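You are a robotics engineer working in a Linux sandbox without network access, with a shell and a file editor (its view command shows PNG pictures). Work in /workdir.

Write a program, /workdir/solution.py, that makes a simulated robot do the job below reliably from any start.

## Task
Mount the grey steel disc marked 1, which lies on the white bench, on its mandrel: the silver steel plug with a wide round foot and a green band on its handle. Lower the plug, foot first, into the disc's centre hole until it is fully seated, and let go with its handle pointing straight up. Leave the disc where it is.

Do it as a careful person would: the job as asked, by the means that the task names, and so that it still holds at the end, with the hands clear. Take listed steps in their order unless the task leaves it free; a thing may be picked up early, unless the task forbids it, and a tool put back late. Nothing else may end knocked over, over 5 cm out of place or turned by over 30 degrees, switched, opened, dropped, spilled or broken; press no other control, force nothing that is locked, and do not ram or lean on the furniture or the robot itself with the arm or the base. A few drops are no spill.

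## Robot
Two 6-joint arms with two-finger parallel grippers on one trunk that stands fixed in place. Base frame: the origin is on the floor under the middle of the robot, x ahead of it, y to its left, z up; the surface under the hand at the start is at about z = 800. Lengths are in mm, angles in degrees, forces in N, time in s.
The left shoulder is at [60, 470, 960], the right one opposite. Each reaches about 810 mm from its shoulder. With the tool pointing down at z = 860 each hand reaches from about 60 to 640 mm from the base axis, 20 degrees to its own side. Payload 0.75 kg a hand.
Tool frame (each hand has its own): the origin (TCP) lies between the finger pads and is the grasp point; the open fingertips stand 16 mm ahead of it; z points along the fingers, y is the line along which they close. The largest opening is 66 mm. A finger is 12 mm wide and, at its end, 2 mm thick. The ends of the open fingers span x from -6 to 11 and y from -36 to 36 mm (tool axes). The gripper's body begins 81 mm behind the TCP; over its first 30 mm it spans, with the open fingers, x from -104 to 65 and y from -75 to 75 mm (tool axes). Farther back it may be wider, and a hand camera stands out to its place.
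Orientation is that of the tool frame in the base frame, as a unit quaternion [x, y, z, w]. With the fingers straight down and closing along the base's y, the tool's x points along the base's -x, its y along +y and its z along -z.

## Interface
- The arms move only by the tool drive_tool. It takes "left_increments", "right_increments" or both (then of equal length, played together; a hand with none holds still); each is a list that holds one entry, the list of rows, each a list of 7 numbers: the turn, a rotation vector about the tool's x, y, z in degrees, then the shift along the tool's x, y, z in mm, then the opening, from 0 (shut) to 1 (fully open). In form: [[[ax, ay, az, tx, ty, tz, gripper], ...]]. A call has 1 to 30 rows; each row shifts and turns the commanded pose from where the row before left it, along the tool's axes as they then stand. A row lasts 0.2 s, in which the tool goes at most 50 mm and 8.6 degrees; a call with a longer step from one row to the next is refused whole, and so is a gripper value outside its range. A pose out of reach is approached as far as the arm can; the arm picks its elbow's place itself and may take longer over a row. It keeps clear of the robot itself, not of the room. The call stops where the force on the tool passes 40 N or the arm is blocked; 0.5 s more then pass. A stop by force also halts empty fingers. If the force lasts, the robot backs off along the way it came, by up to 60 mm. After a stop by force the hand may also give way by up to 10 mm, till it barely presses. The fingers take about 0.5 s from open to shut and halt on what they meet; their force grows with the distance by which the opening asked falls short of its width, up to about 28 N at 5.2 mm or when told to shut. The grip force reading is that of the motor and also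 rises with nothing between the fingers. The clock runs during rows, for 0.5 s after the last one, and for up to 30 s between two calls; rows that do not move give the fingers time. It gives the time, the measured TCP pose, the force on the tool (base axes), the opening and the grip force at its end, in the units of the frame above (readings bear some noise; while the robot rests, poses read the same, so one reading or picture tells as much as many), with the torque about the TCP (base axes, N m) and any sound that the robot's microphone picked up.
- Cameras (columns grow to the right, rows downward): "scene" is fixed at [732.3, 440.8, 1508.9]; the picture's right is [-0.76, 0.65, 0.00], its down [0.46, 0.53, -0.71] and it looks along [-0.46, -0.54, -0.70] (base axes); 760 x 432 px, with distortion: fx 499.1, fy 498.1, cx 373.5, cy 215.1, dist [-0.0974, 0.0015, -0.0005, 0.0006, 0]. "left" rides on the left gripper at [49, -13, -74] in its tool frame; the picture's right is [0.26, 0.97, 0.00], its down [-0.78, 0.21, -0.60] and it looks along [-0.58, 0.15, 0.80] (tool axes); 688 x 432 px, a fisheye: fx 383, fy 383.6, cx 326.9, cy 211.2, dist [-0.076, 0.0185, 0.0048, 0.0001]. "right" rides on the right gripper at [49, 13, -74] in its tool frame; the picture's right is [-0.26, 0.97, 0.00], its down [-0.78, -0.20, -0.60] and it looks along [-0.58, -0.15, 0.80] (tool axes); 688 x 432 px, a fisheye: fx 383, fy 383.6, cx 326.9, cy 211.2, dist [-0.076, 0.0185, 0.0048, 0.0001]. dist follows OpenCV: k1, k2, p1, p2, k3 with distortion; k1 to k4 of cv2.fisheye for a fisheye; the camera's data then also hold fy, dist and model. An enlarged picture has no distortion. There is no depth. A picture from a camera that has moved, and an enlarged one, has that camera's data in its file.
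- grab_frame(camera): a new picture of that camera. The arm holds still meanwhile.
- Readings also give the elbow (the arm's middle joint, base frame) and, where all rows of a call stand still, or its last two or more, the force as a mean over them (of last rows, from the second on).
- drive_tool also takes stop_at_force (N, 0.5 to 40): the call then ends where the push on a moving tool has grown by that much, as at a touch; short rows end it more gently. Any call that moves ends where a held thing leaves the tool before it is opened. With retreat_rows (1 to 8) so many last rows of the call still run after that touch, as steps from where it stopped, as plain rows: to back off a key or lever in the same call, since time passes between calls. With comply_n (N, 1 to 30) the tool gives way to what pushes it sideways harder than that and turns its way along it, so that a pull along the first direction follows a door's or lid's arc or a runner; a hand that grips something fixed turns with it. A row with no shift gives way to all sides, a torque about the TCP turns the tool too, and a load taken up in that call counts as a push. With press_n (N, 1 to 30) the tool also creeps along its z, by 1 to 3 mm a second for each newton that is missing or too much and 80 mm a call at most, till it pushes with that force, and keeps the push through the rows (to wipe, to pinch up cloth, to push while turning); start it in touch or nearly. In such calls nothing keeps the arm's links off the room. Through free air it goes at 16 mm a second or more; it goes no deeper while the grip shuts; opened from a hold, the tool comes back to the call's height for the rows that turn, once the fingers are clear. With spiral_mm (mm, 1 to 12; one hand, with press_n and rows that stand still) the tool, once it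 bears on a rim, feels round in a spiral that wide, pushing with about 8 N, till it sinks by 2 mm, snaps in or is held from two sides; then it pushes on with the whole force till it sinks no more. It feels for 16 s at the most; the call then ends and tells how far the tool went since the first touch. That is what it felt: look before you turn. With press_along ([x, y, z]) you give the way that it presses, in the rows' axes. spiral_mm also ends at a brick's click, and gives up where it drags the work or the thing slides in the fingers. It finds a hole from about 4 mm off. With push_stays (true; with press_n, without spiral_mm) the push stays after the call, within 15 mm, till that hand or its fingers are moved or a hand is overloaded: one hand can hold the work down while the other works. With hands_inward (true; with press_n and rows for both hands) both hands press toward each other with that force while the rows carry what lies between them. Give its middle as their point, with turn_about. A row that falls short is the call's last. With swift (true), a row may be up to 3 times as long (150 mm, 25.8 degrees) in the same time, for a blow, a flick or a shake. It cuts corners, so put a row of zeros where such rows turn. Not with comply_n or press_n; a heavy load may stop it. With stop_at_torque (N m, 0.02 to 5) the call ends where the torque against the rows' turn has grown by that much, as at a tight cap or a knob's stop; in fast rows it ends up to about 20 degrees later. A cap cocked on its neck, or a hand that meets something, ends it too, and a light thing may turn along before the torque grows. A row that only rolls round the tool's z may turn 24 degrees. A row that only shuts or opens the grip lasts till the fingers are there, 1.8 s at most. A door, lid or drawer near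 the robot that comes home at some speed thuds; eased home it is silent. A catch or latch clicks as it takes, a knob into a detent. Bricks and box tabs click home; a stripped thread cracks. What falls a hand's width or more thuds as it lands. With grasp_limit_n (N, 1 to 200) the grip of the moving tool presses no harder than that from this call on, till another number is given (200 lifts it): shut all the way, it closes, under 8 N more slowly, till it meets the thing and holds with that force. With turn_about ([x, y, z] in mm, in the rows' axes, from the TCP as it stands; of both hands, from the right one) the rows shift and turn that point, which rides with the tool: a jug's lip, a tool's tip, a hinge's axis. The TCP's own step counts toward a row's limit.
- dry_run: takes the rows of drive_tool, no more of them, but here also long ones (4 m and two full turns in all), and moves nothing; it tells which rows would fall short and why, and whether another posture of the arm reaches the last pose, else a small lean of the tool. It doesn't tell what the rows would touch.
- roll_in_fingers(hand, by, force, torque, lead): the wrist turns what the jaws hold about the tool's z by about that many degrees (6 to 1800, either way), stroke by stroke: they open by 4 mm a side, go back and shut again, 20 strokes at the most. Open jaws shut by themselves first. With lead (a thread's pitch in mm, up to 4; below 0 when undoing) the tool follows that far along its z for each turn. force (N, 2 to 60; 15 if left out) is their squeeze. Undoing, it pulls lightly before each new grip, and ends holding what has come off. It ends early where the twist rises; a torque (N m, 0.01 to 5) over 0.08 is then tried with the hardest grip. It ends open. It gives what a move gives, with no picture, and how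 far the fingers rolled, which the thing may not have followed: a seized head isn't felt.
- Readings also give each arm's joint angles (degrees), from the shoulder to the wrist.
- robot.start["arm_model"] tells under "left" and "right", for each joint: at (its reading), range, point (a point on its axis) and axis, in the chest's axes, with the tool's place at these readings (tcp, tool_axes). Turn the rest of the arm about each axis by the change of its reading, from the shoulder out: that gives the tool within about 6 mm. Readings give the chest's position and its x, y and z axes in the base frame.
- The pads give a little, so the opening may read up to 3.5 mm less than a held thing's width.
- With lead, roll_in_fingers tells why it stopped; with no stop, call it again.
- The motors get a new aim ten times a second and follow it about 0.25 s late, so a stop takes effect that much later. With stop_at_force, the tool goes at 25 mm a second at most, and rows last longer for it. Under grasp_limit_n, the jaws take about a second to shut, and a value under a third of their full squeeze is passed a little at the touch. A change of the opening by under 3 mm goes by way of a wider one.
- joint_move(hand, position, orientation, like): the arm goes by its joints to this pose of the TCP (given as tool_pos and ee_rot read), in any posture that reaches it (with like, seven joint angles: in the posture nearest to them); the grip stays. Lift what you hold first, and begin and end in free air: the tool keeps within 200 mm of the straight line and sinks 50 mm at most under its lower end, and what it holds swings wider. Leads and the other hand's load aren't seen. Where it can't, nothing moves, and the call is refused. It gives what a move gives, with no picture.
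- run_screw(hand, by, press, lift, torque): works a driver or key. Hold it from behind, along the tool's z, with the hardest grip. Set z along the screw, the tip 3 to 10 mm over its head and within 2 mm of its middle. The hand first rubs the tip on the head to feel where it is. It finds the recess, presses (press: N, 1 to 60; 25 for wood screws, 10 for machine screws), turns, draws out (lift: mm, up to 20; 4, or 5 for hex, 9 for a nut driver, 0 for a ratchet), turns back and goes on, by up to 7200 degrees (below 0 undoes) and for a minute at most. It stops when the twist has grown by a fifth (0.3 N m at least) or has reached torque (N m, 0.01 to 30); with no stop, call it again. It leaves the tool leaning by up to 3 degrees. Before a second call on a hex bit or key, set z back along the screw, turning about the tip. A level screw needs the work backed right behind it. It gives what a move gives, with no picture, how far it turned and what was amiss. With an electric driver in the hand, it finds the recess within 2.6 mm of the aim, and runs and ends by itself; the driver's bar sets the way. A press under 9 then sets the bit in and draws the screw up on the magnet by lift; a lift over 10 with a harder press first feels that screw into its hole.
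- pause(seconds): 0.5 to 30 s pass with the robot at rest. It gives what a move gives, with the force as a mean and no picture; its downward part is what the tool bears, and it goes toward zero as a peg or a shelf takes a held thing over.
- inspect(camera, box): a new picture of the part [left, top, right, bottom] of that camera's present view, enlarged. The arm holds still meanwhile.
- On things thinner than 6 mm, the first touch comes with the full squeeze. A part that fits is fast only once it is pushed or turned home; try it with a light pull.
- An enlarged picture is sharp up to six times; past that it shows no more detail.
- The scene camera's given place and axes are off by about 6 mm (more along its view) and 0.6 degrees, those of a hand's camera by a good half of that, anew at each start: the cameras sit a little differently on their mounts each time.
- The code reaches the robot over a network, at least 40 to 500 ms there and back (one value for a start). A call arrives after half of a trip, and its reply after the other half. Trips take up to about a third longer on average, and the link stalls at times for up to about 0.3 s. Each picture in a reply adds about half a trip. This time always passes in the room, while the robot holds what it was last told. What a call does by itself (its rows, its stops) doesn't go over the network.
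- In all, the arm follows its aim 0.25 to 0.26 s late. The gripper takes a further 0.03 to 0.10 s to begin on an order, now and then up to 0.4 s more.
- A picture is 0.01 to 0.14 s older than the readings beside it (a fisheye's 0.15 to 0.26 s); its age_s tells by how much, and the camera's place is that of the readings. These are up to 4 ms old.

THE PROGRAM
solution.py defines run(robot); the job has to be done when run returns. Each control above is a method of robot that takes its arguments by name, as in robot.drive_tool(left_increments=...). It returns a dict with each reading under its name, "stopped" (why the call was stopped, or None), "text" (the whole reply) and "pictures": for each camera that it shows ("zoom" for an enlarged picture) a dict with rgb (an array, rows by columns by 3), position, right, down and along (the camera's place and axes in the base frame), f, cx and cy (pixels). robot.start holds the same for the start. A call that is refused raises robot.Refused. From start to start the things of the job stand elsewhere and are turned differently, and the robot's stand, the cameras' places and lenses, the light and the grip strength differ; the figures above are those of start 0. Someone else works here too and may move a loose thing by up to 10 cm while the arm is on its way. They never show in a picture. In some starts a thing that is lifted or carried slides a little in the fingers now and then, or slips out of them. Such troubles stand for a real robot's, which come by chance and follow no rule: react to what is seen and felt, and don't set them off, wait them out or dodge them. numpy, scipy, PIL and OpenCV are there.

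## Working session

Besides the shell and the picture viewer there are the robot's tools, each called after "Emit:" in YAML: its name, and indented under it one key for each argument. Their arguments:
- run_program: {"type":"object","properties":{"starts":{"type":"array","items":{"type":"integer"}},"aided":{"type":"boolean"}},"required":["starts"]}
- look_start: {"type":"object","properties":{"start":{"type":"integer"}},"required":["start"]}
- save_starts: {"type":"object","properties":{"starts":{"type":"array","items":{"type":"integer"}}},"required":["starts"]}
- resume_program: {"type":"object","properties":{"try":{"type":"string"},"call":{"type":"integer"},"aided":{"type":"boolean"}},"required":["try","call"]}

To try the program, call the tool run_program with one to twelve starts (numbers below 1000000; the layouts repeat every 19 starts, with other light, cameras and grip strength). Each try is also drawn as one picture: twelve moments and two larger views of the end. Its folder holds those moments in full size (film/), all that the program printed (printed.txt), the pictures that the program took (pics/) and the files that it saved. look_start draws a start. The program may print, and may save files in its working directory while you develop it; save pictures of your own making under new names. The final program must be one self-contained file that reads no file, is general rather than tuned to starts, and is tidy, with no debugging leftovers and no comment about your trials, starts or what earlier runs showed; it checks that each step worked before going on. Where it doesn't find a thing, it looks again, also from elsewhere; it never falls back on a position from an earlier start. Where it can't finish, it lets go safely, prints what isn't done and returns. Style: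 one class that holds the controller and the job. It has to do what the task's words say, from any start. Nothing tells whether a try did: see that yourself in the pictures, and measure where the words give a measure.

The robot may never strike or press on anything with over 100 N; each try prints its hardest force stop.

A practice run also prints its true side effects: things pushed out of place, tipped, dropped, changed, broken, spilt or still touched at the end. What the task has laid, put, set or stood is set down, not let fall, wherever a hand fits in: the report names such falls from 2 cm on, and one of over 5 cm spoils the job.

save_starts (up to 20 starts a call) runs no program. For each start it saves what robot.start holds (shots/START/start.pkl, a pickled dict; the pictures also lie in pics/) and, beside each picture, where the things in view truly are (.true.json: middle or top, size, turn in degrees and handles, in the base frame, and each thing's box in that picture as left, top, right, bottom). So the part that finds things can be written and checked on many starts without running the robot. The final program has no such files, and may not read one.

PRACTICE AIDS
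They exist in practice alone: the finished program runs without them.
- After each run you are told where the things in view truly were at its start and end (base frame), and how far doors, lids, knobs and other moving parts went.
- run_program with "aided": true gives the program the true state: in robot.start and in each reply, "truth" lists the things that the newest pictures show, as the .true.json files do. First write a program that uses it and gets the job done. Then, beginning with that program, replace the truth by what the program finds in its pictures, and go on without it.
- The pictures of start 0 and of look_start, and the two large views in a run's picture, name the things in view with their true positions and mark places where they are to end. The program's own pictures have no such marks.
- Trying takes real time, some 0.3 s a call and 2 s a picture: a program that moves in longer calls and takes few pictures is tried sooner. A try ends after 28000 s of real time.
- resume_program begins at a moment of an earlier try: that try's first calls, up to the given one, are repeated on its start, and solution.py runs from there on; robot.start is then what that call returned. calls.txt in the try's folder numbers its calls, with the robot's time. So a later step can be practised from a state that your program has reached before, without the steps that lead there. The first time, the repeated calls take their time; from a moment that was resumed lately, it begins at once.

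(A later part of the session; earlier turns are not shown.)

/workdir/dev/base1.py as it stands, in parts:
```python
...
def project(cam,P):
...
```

View /tmp/m.png

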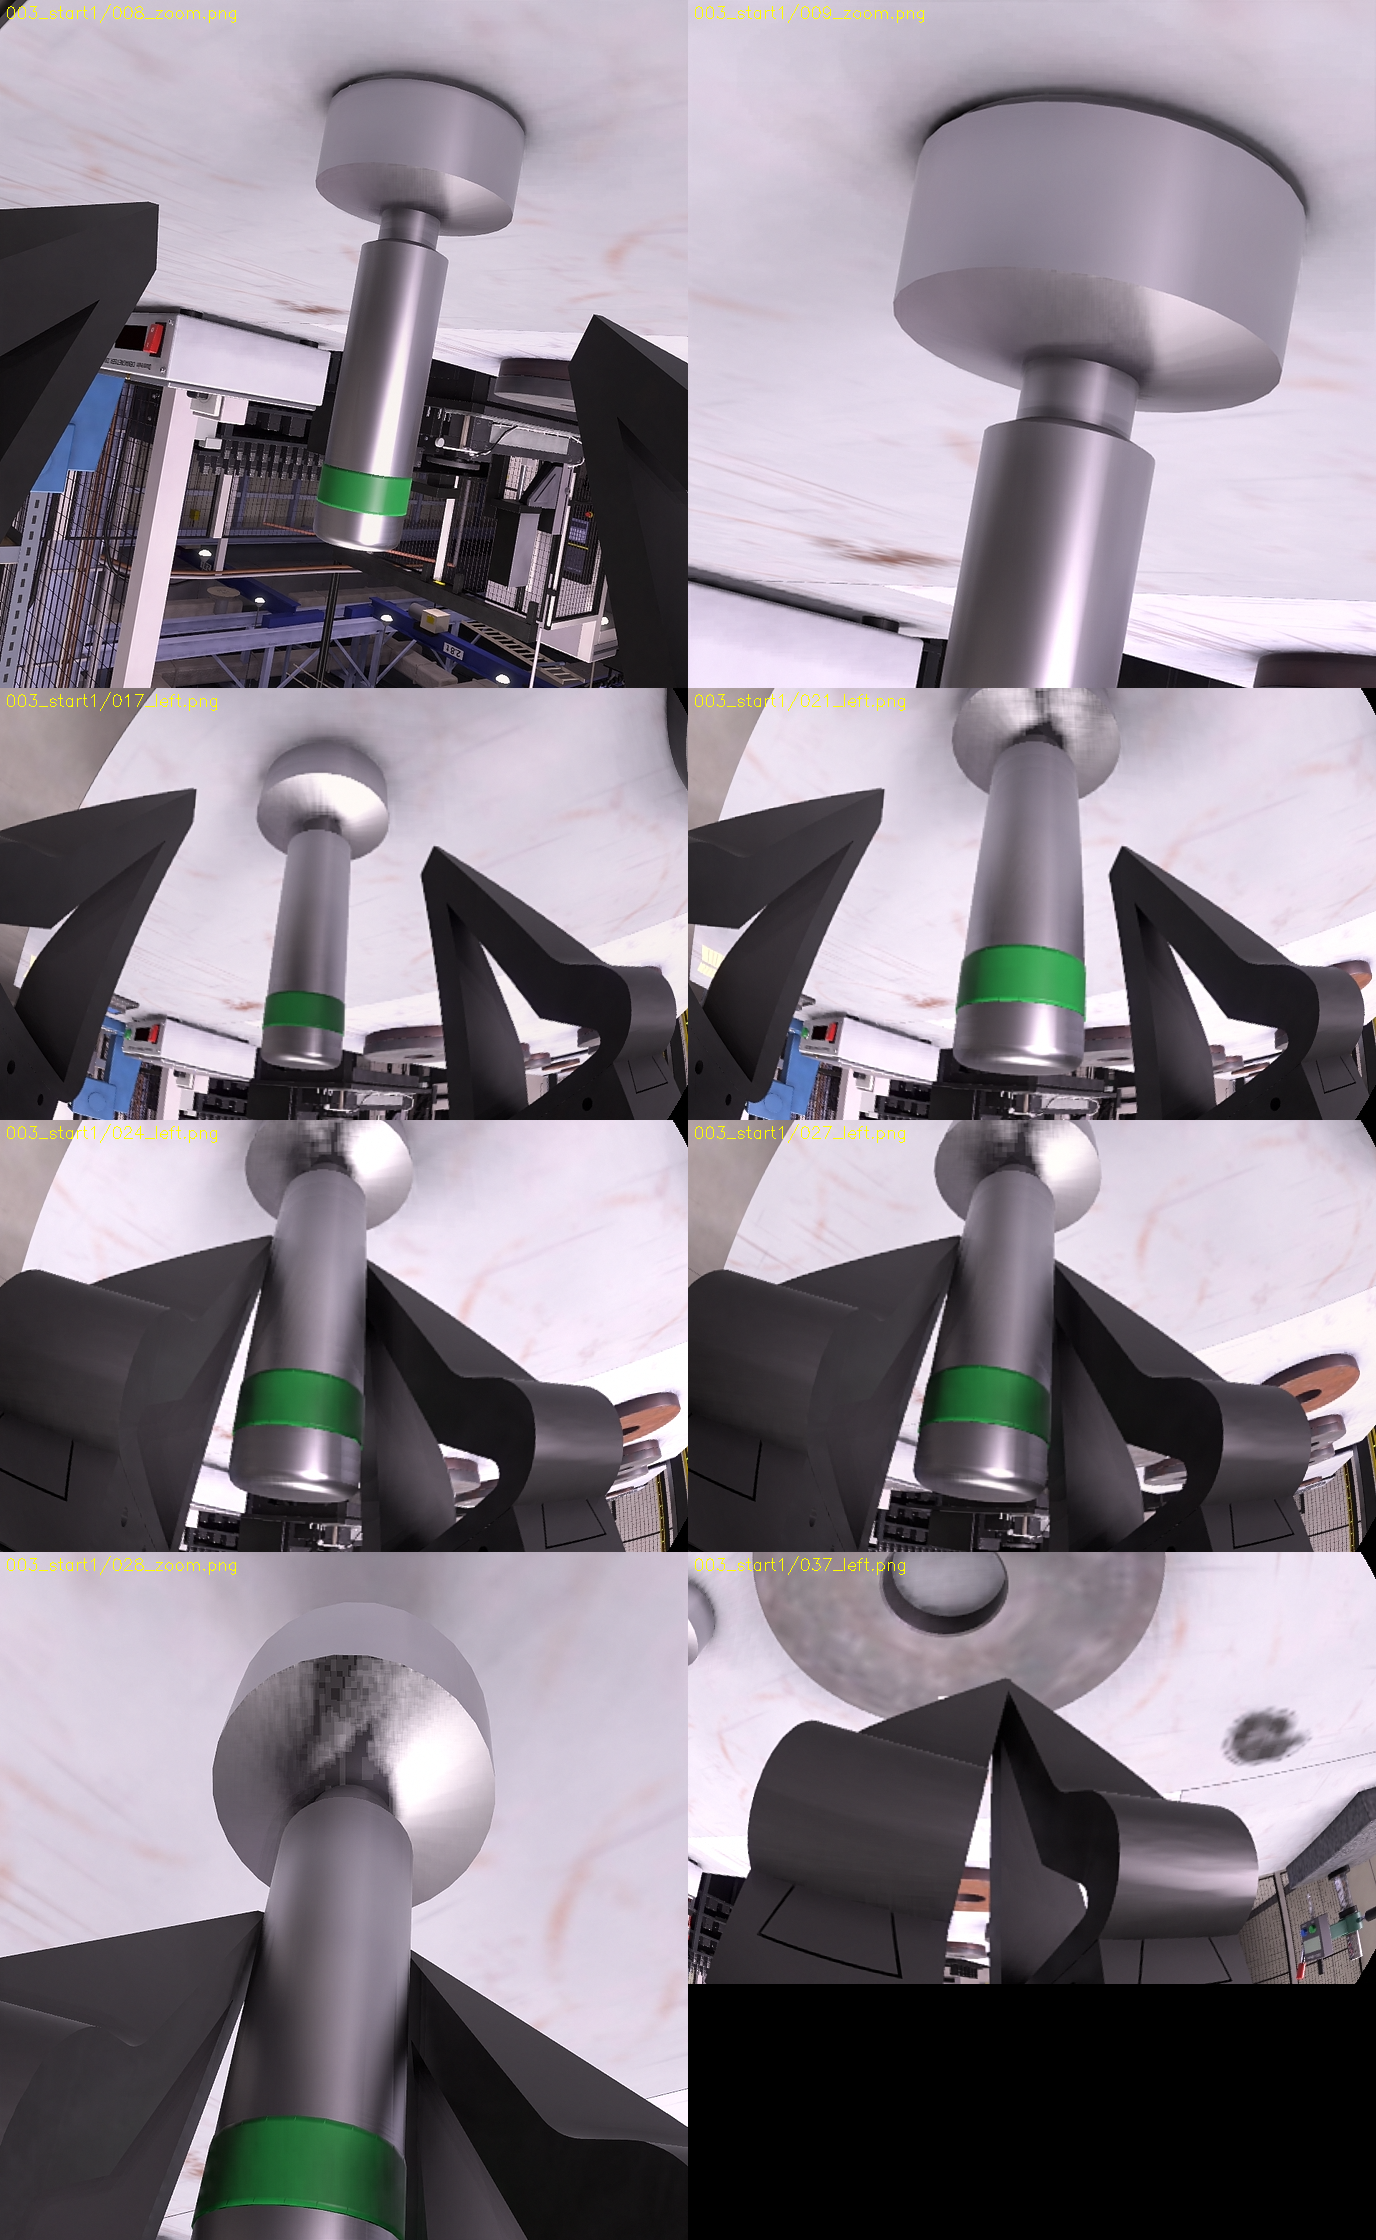

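```bash
cd /workdir; cat > dev/geo.py <<'E'
import numpy as np, cv2, pickle, sys
sys.path.insert(0,'dev')
from base1 import project
from scipy.optimize import least_squares
from scipy.ndimage import map_coordinates
np.set_printoptions(precision=2,suppress=True,linewidth=200)
st,log=pickle.load(open('runs/003_start1/log.pkl','rb'))
pics=[p for n,k,r,_ in log for p in r.get('pictures',{}).values()]
z=pics[1:4]
def unit(v): return v/np.linalg.norm(v,axis=-1,keepdims=True)
names=['fb','ft','nr','hb','hr','b0','b1','br','top']
def feats(x,eye):
    o=x[:3]; a=unit(np.array([x[3],x[4],1])); fb,ft,nr,hb,hr,b0,b1,br,top=x[5:]
    d=eye-o; e1=d-a*(d@a); D=np.linalg.norm(e1); e1/=D; e2=np.cross(a,e1)
    P=[];T=[]
    def circ(h,r,m,n=30):
        t=np.linspace(-m,m,n)[:,None]; P.append(o+a*h+r*(np.cos(t)*e1+np.sin(t)*e2)); T.append(-np.sin(t)*e1+np.cos(t)*e2)
    def side(h0,h1,r,n=12):
        for s in (-1,1):
            t=s*np.arccos(r/D); h=np.linspace(h0,h1,n)[:,None]; P.append(o+a*h+r*(np.cos(t)*e1+np.sin(t)*e2)); T.append(np.tile(a,(n,1)))
    circ(fb,27,1.3); circ(ft,27,2.5,60); side(fb+2,ft-2,27); side(ft+4,hb-3,nr,4); circ(hb,hr,1.3); side(hb+2,b0-2,hr,30); circ(b0,br,1.3); circ(b1,br,1.3); side(b0+1,b1-1,br,6); side(b1+1,b1+6,hr,4); circ(top,hr-4,0.5,8)
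    return np.vstack(P),np.vstack(T)
c=z[0]
# hand-picked seeds: pixel, height, on the camera-facing side
x=np.array([407,35,800,0,0,1.5,25,8.5,35,12,96,104,12.3,115.])
def seed(v):
    xx=np.r_[v,x[5:]]; o=v[:3]; a=unit(np.array([v[3],v[4],1])); d=c['position']-o; e1=unit(d-a*(d@a)); e2=np.cross(a,e1)
    P=[o+a*25+27*e2,o+a*25-27*e2,o+a*100+12*e2,o+a*100-12*e2]
    u=project(c,np.array(P)); u[:2]=u[:2][np.argsort(u[:2,0])]; u[2:]=u[2:][np.argsort(u[2:,0])]
    return np.r_[(u-[[316,180],[513,212],[319,482],[408,498]]).ravel()]
x[:5]=least_squares(seed,x[:5]).x; print(x)
for rng in (14,10,8,6,4,3,3,2,2):
    obs=[]
    for c in z:
        g=cv2.GaussianBlur(c['rgb'].astype(np.float32),(0,0),1.0)
        P,T=feats(x,c['position']); u=project(c,P); t=unit(project(c,P+T*.1)-u); n=np.c_[-t[:,1],t[:,0]]
        k=c['f']/z[0]['f']
        s=np.arange(-rng*k,rng*k+.01,.25); q=u[:,None]+s[None,:,None]*n[:,None]
        v=np.stack([map_coordinates(g[...,i],[q[...,1],q[...,0]],order=1,mode='nearest') for i in range(3)],-1)
        gr=np.linalg.norm(v[:,4:]-v[:,:-4],axis=-1); j=gr.argmax(1)
        ok=(gr.max(1)>3)&(u.min(1)>5)&(u[:,0]<g.shape[1]-5)&(u[:,1]<g.shape[0]-5)&(j>0)&(j<gr.shape[1]-1)
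        obs.append((c,ok,u+n*s[j+2][:,None],n))
    f=lambda x:np.concatenate([((project(c,feats(x,c['position'])[0])-e)*n).sum(1)[ok] for c,ok,e,n in obs]+[[ (x[5]-1.5)*10]])
    r=least_squares(f,x,loss='cauchy',f_scale=max(.7,rng/5)); x=r.x
    print(rng,x[:3],np.degrees(x[3:5]),dict(zip(names,x[5:].round(2).tolist())),np.median(abs(r.fun)))
out=[]
for c in z:
    im=c['rgb'][...,::-1].copy()
    for u in project(c,feats(x,c['position'])[0]): cv2.circle(im,tuple(np.round(u).astype(int)),1,(0,0,255),-1)
    out.append(im)
cv2.imwrite('/tmp/m.png',np.hstack(out))
E
python3 dev/geo.py
```

```text
[401.51  47.69 788.6    0.02   0.03   1.5   25.     8.5   35.    12.    96.   104.    12.3  115.  ]
14 [408.67  40.59 784.54] [2.42 0.05] {'fb': 1.5, 'ft': 26.6, 'nr': 8.15, 'hb': 32.66, 'hr': 12.05, 'b0': 100.07, 'b1': 110.06, 'br': 12.3, 'top': 120.44} 0.6671485041689302
10 [408.58  40.78 786.66] [2.48 0.  ] {'fb': 1.5, 'ft': 24.62, 'nr': 8.22, 'hb': 30.16, 'hr': 12.02, 'b0': 97.95, 'b1': 108.0, 'br': 12.27, 'top': 118.28} 0.3999013976127982
8 [408.54  40.92 787.92] [ 2.5  -0.04] {'fb': 1.5, 'ft': 23.42, 'nr': 8.31, 'hb': 28.99, 'hr': 12.01, 'b0': 96.68, 'b1': 106.73, 'br': 12.27, 'top': 117.01} 0.398962093441651
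6 [408.46  40.99 787.97] [ 2.51 -0.06] {'fb': 1.5, 'ft': 23.41, 'nr': 8.31, 'hb': 28.83, 'hr': 12.0, 'b0': 96.63, 'b1': 106.68, 'br': 12.26, 'top': 116.96} 0.3403958530381147
4 [408.41  41.07 787.99] [ 2.52 -0.08] {'fb': 1.5, 'ft': 23.4, 'nr': 8.38, 'hb': 28.76, 'hr': 12.0, 'b0': 96.59, 'b1': 106.65, 'br': 12.28, 'top': 116.92} 0.3039041235906956
3 [408.41  41.06 788.  ] [ 2.51 -0.07] {'fb': 1.5, 'ft': 23.39, 'nr': 8.38, 'hb': 28.75, 'hr': 12.0, 'b0': 96.58, 'b1': 106.64, 'br': 12.26, 'top': 116.91} 0.2764938330011572
3 [408.41  41.07 788.  ] [ 2.51 -0.07] {'fb': 1.5, 'ft': 23.4, 'nr': 8.37, 'hb': 28.76, 'hr': 12.01, 'b0': 96.59, 'b1': 106.65, 'br': 12.26, 'top': 116.91} 0.26733228778712714
2 [408.44  41.04 787.99] [ 2.5  -0.06] {'fb': 1.5, 'ft': 23.4, 'nr': 8.41, 'hb': 28.75, 'hr': 12.01, 'b0': 96.59, 'b1': 106.67, 'br': 12.27, 'top': 116.92} 0.26073908550558766
2 [408.46  41.03 787.97] [ 2.5  -0.07] {'fb': 1.5, 'ft': 23.4, 'nr': 8.41, 'hb': 28.76, 'hr': 12.01, 'b0': 96.61, 'b1': 106.68, 'br': 12.28, 'top': 116.94} 0.26066789360978687
```

View /tmp/m.png

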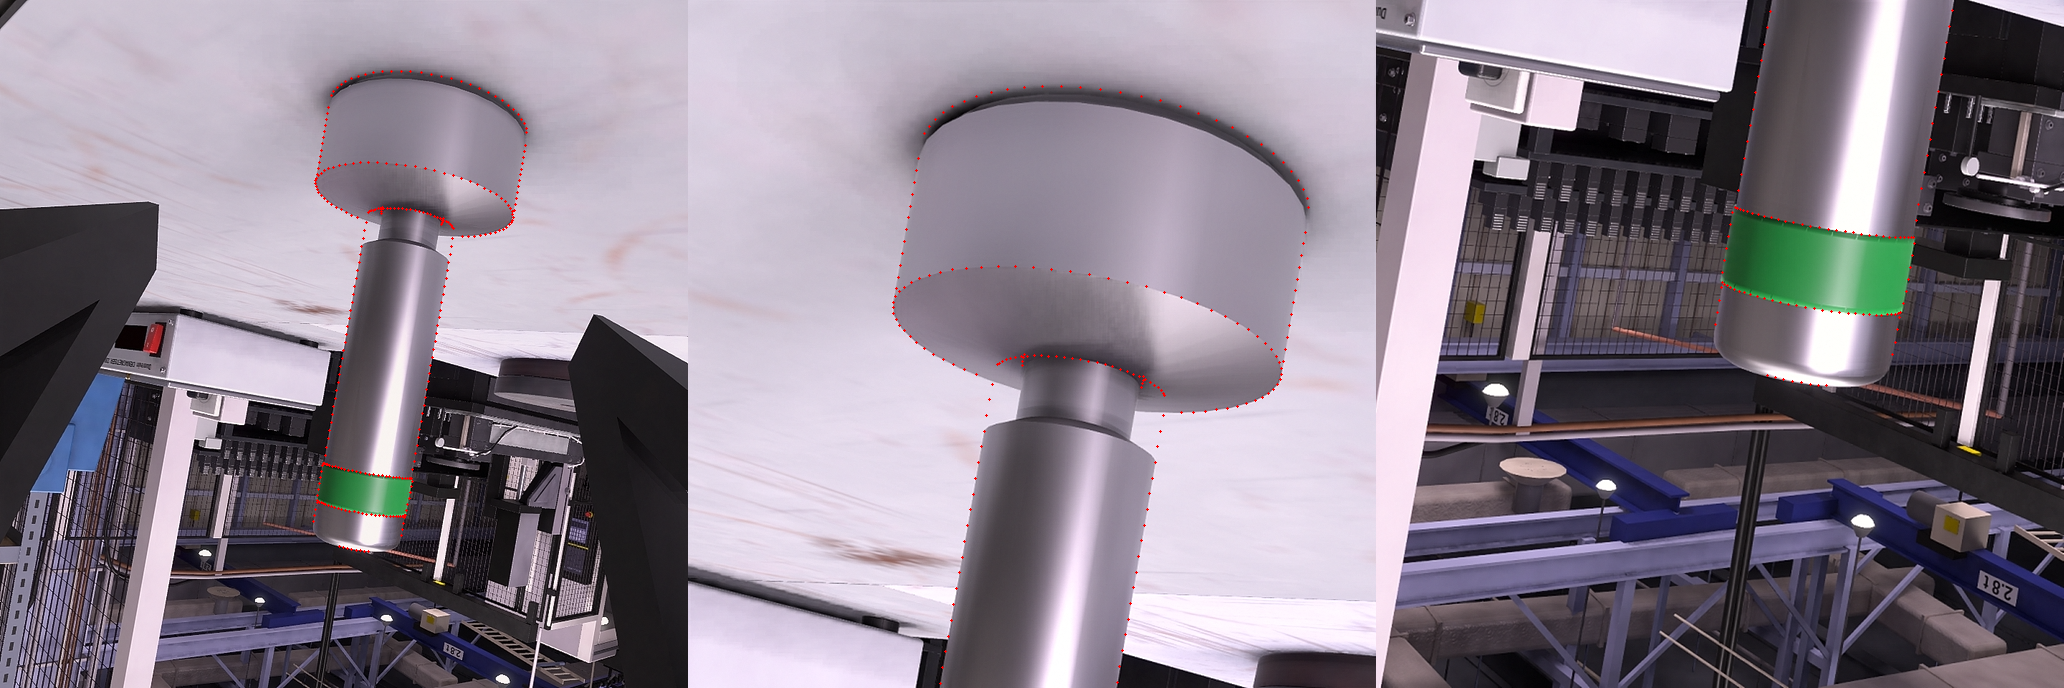

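```bash
cd /workdir; sed -i 's/^for rng in (14,10,8,6,4,3,3,2,2):/x=np.array([408.46,41.03,789.7,np.radians(2.5),0,1.5,21.7,8.4,34.5,12,95,105,12.28,115.2])\nfor rng in (8,6,4,3,3,2,2):/; s/\[ (x\[5\]-1.5)\*10\]/[(x[11]-105)*100]/' dev/geo.py; python3 dev/geo.py | tail -2; python3 - <<'E'
import cv2
im=cv2.imread('/tmp/m.png'); cv2.imwrite('/tmp/m.png',cv2.resize(im[60:480,860:1340],None,fx=2,fy=2))
E
```

```text
2 [408.58  40.95 789.67] [ 2.5  -0.05] {'fb': 1.6, 'ft': 21.68, 'nr': 8.0, 'hb': 35.73, 'hr': 12.02, 'b0': 94.93, 'b1': 105.0, 'br': 12.27, 'top': 115.26} 0.25550609446459216
2 [408.58  40.95 789.67] [ 2.49 -0.05] {'fb': 1.6, 'ft': 21.68, 'nr': 8.0, 'hb': 35.72, 'hr': 12.01, 'b0': 94.92, 'b1': 105.0, 'br': 12.27, 'top': 115.25} 0.25100939609374373
```

View /tmp/m.png

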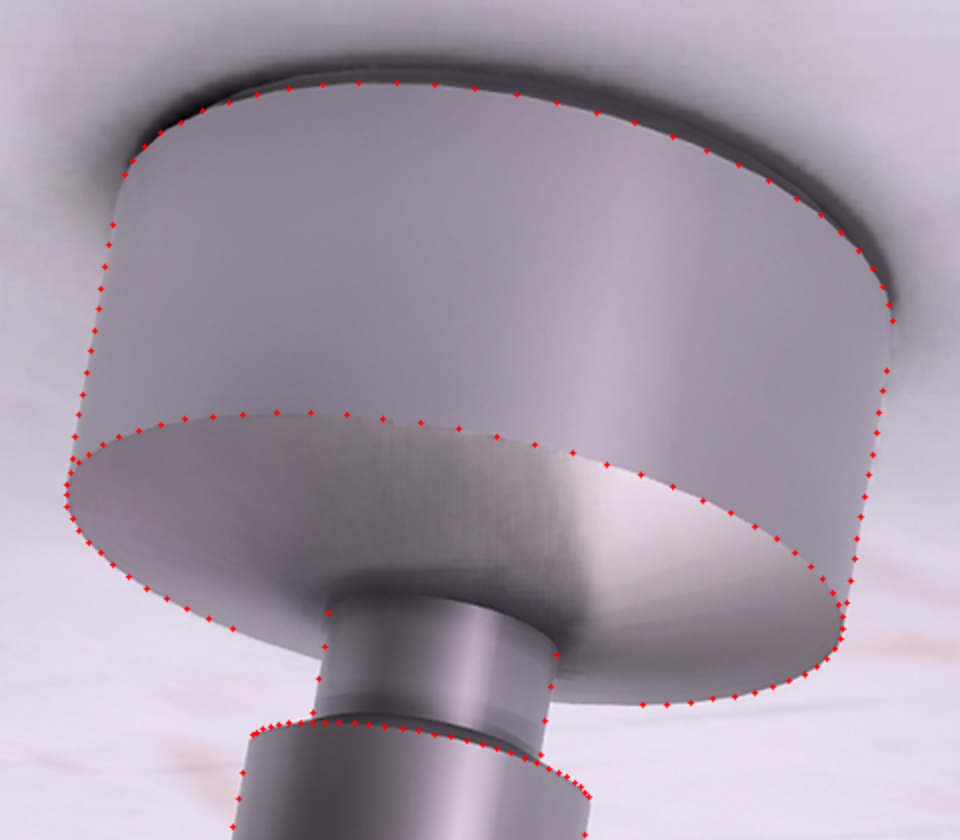

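```bash
cd /workdir; cat > dev/geo2.py <<'E'
import numpy as np, cv2, pickle, sys
sys.path.insert(0,'dev')
from base1 import project
from scipy.optimize import least_squares
from scipy.ndimage import map_coordinates
np.set_printoptions(precision=2,suppress=True,linewidth=200)
log=pickle.load(open('runs/002_start1/log.pkl','rb'))
pics=[p for n,k,r in log for p in r.get('pictures',{}).values()]
def unit(v): return v/np.linalg.norm(v,axis=-1,keepdims=True)
def circ(x,r,h,n=120):
    o=x[:3]; a=unit(np.array([x[3],x[4],1])); e1=unit(np.cross([0,1,0],a)); e2=np.cross(a,e1)
    t=np.linspace(0,2*np.pi,n,endpoint=False)[:,None]; return o+a*h+r*(np.cos(t)*e1+np.sin(t)*e2),-np.sin(t)*e1+np.cos(t)*e2
out=[]
for c in (pics[1],pics[4]):
    g=cv2.GaussianBlur(c['rgb'].astype(np.float32),(0,0),1.0)
    x=np.array([452,293,818,0,0,28.])
    F=lambda x:[np.vstack(v) for v in zip(circ(x,96.5,0),circ(x,x[5],0))]
    for rng in (50,40,30,20,14,10,8,6,4,3,3,2,2):
        P,T=F(x); u=project(c,P); t=unit(project(c,P+T*.1)-u); n=np.c_[-t[:,1],t[:,0]]
        s=np.arange(-rng,rng+.01,.25); q=u[:,None]+s[None,:,None]*n[:,None]
        v=np.stack([map_coordinates(g[...,i],[q[...,1],q[...,0]],order=1,mode='nearest') for i in range(3)],-1)
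        gr=np.linalg.norm(v[:,4:]-v[:,:-4],axis=-1); j=gr.argmax(1)
        ok=(gr.max(1)>3)&(u.min(1)>5)&(u[:,0]<g.shape[1]-5)&(u[:,1]<g.shape[0]-5)&(j>0)&(j<gr.shape[1]-1); e=u+n*s[j+2][:,None]
        r=least_squares(lambda x:np.r_[((project(c,F(x)[0])-e)*n).sum(1)[ok],x[3:5]*rng*30,(x[5]-28)*rng],x,loss='cauchy',f_scale=max(.7,rng/5)); x=r.x
    print(x[:3],np.degrees(x[3:5]),x[5],np.median(abs(r.fun)))
    # unwrap
    a=np.linspace(0,2*np.pi,720)
    rows=[]
    for r0,r1 in ((18,34),(88,108)):
        rr=np.arange(r0,r1,.1); U=np.array([project(c,circ(x,r,0,720)[0]) for r in rr]).astype(np.float32)
        im=cv2.remap(c['rgb'][...,::-1].copy(),U[...,0],U[...,1],1)
        for k in range(0,len(rr),10): im[k,:(20 if round(rr[k]) in (27,96) else 6)]=(0,0,255)
        rows.append(im)
    out.append(np.vstack(rows))
cv2.imwrite('/tmp/m.png',np.hstack(out))
E
python3 dev/geo2.py
```

```text
[458.76 292.32 819.69] [-0.33  0.28] 27.394582228629393 0.24070828735864125
[443.24 291.87 814.3 ] [1.52 1.15] 27.51832644635054 0.27970945785570095
```

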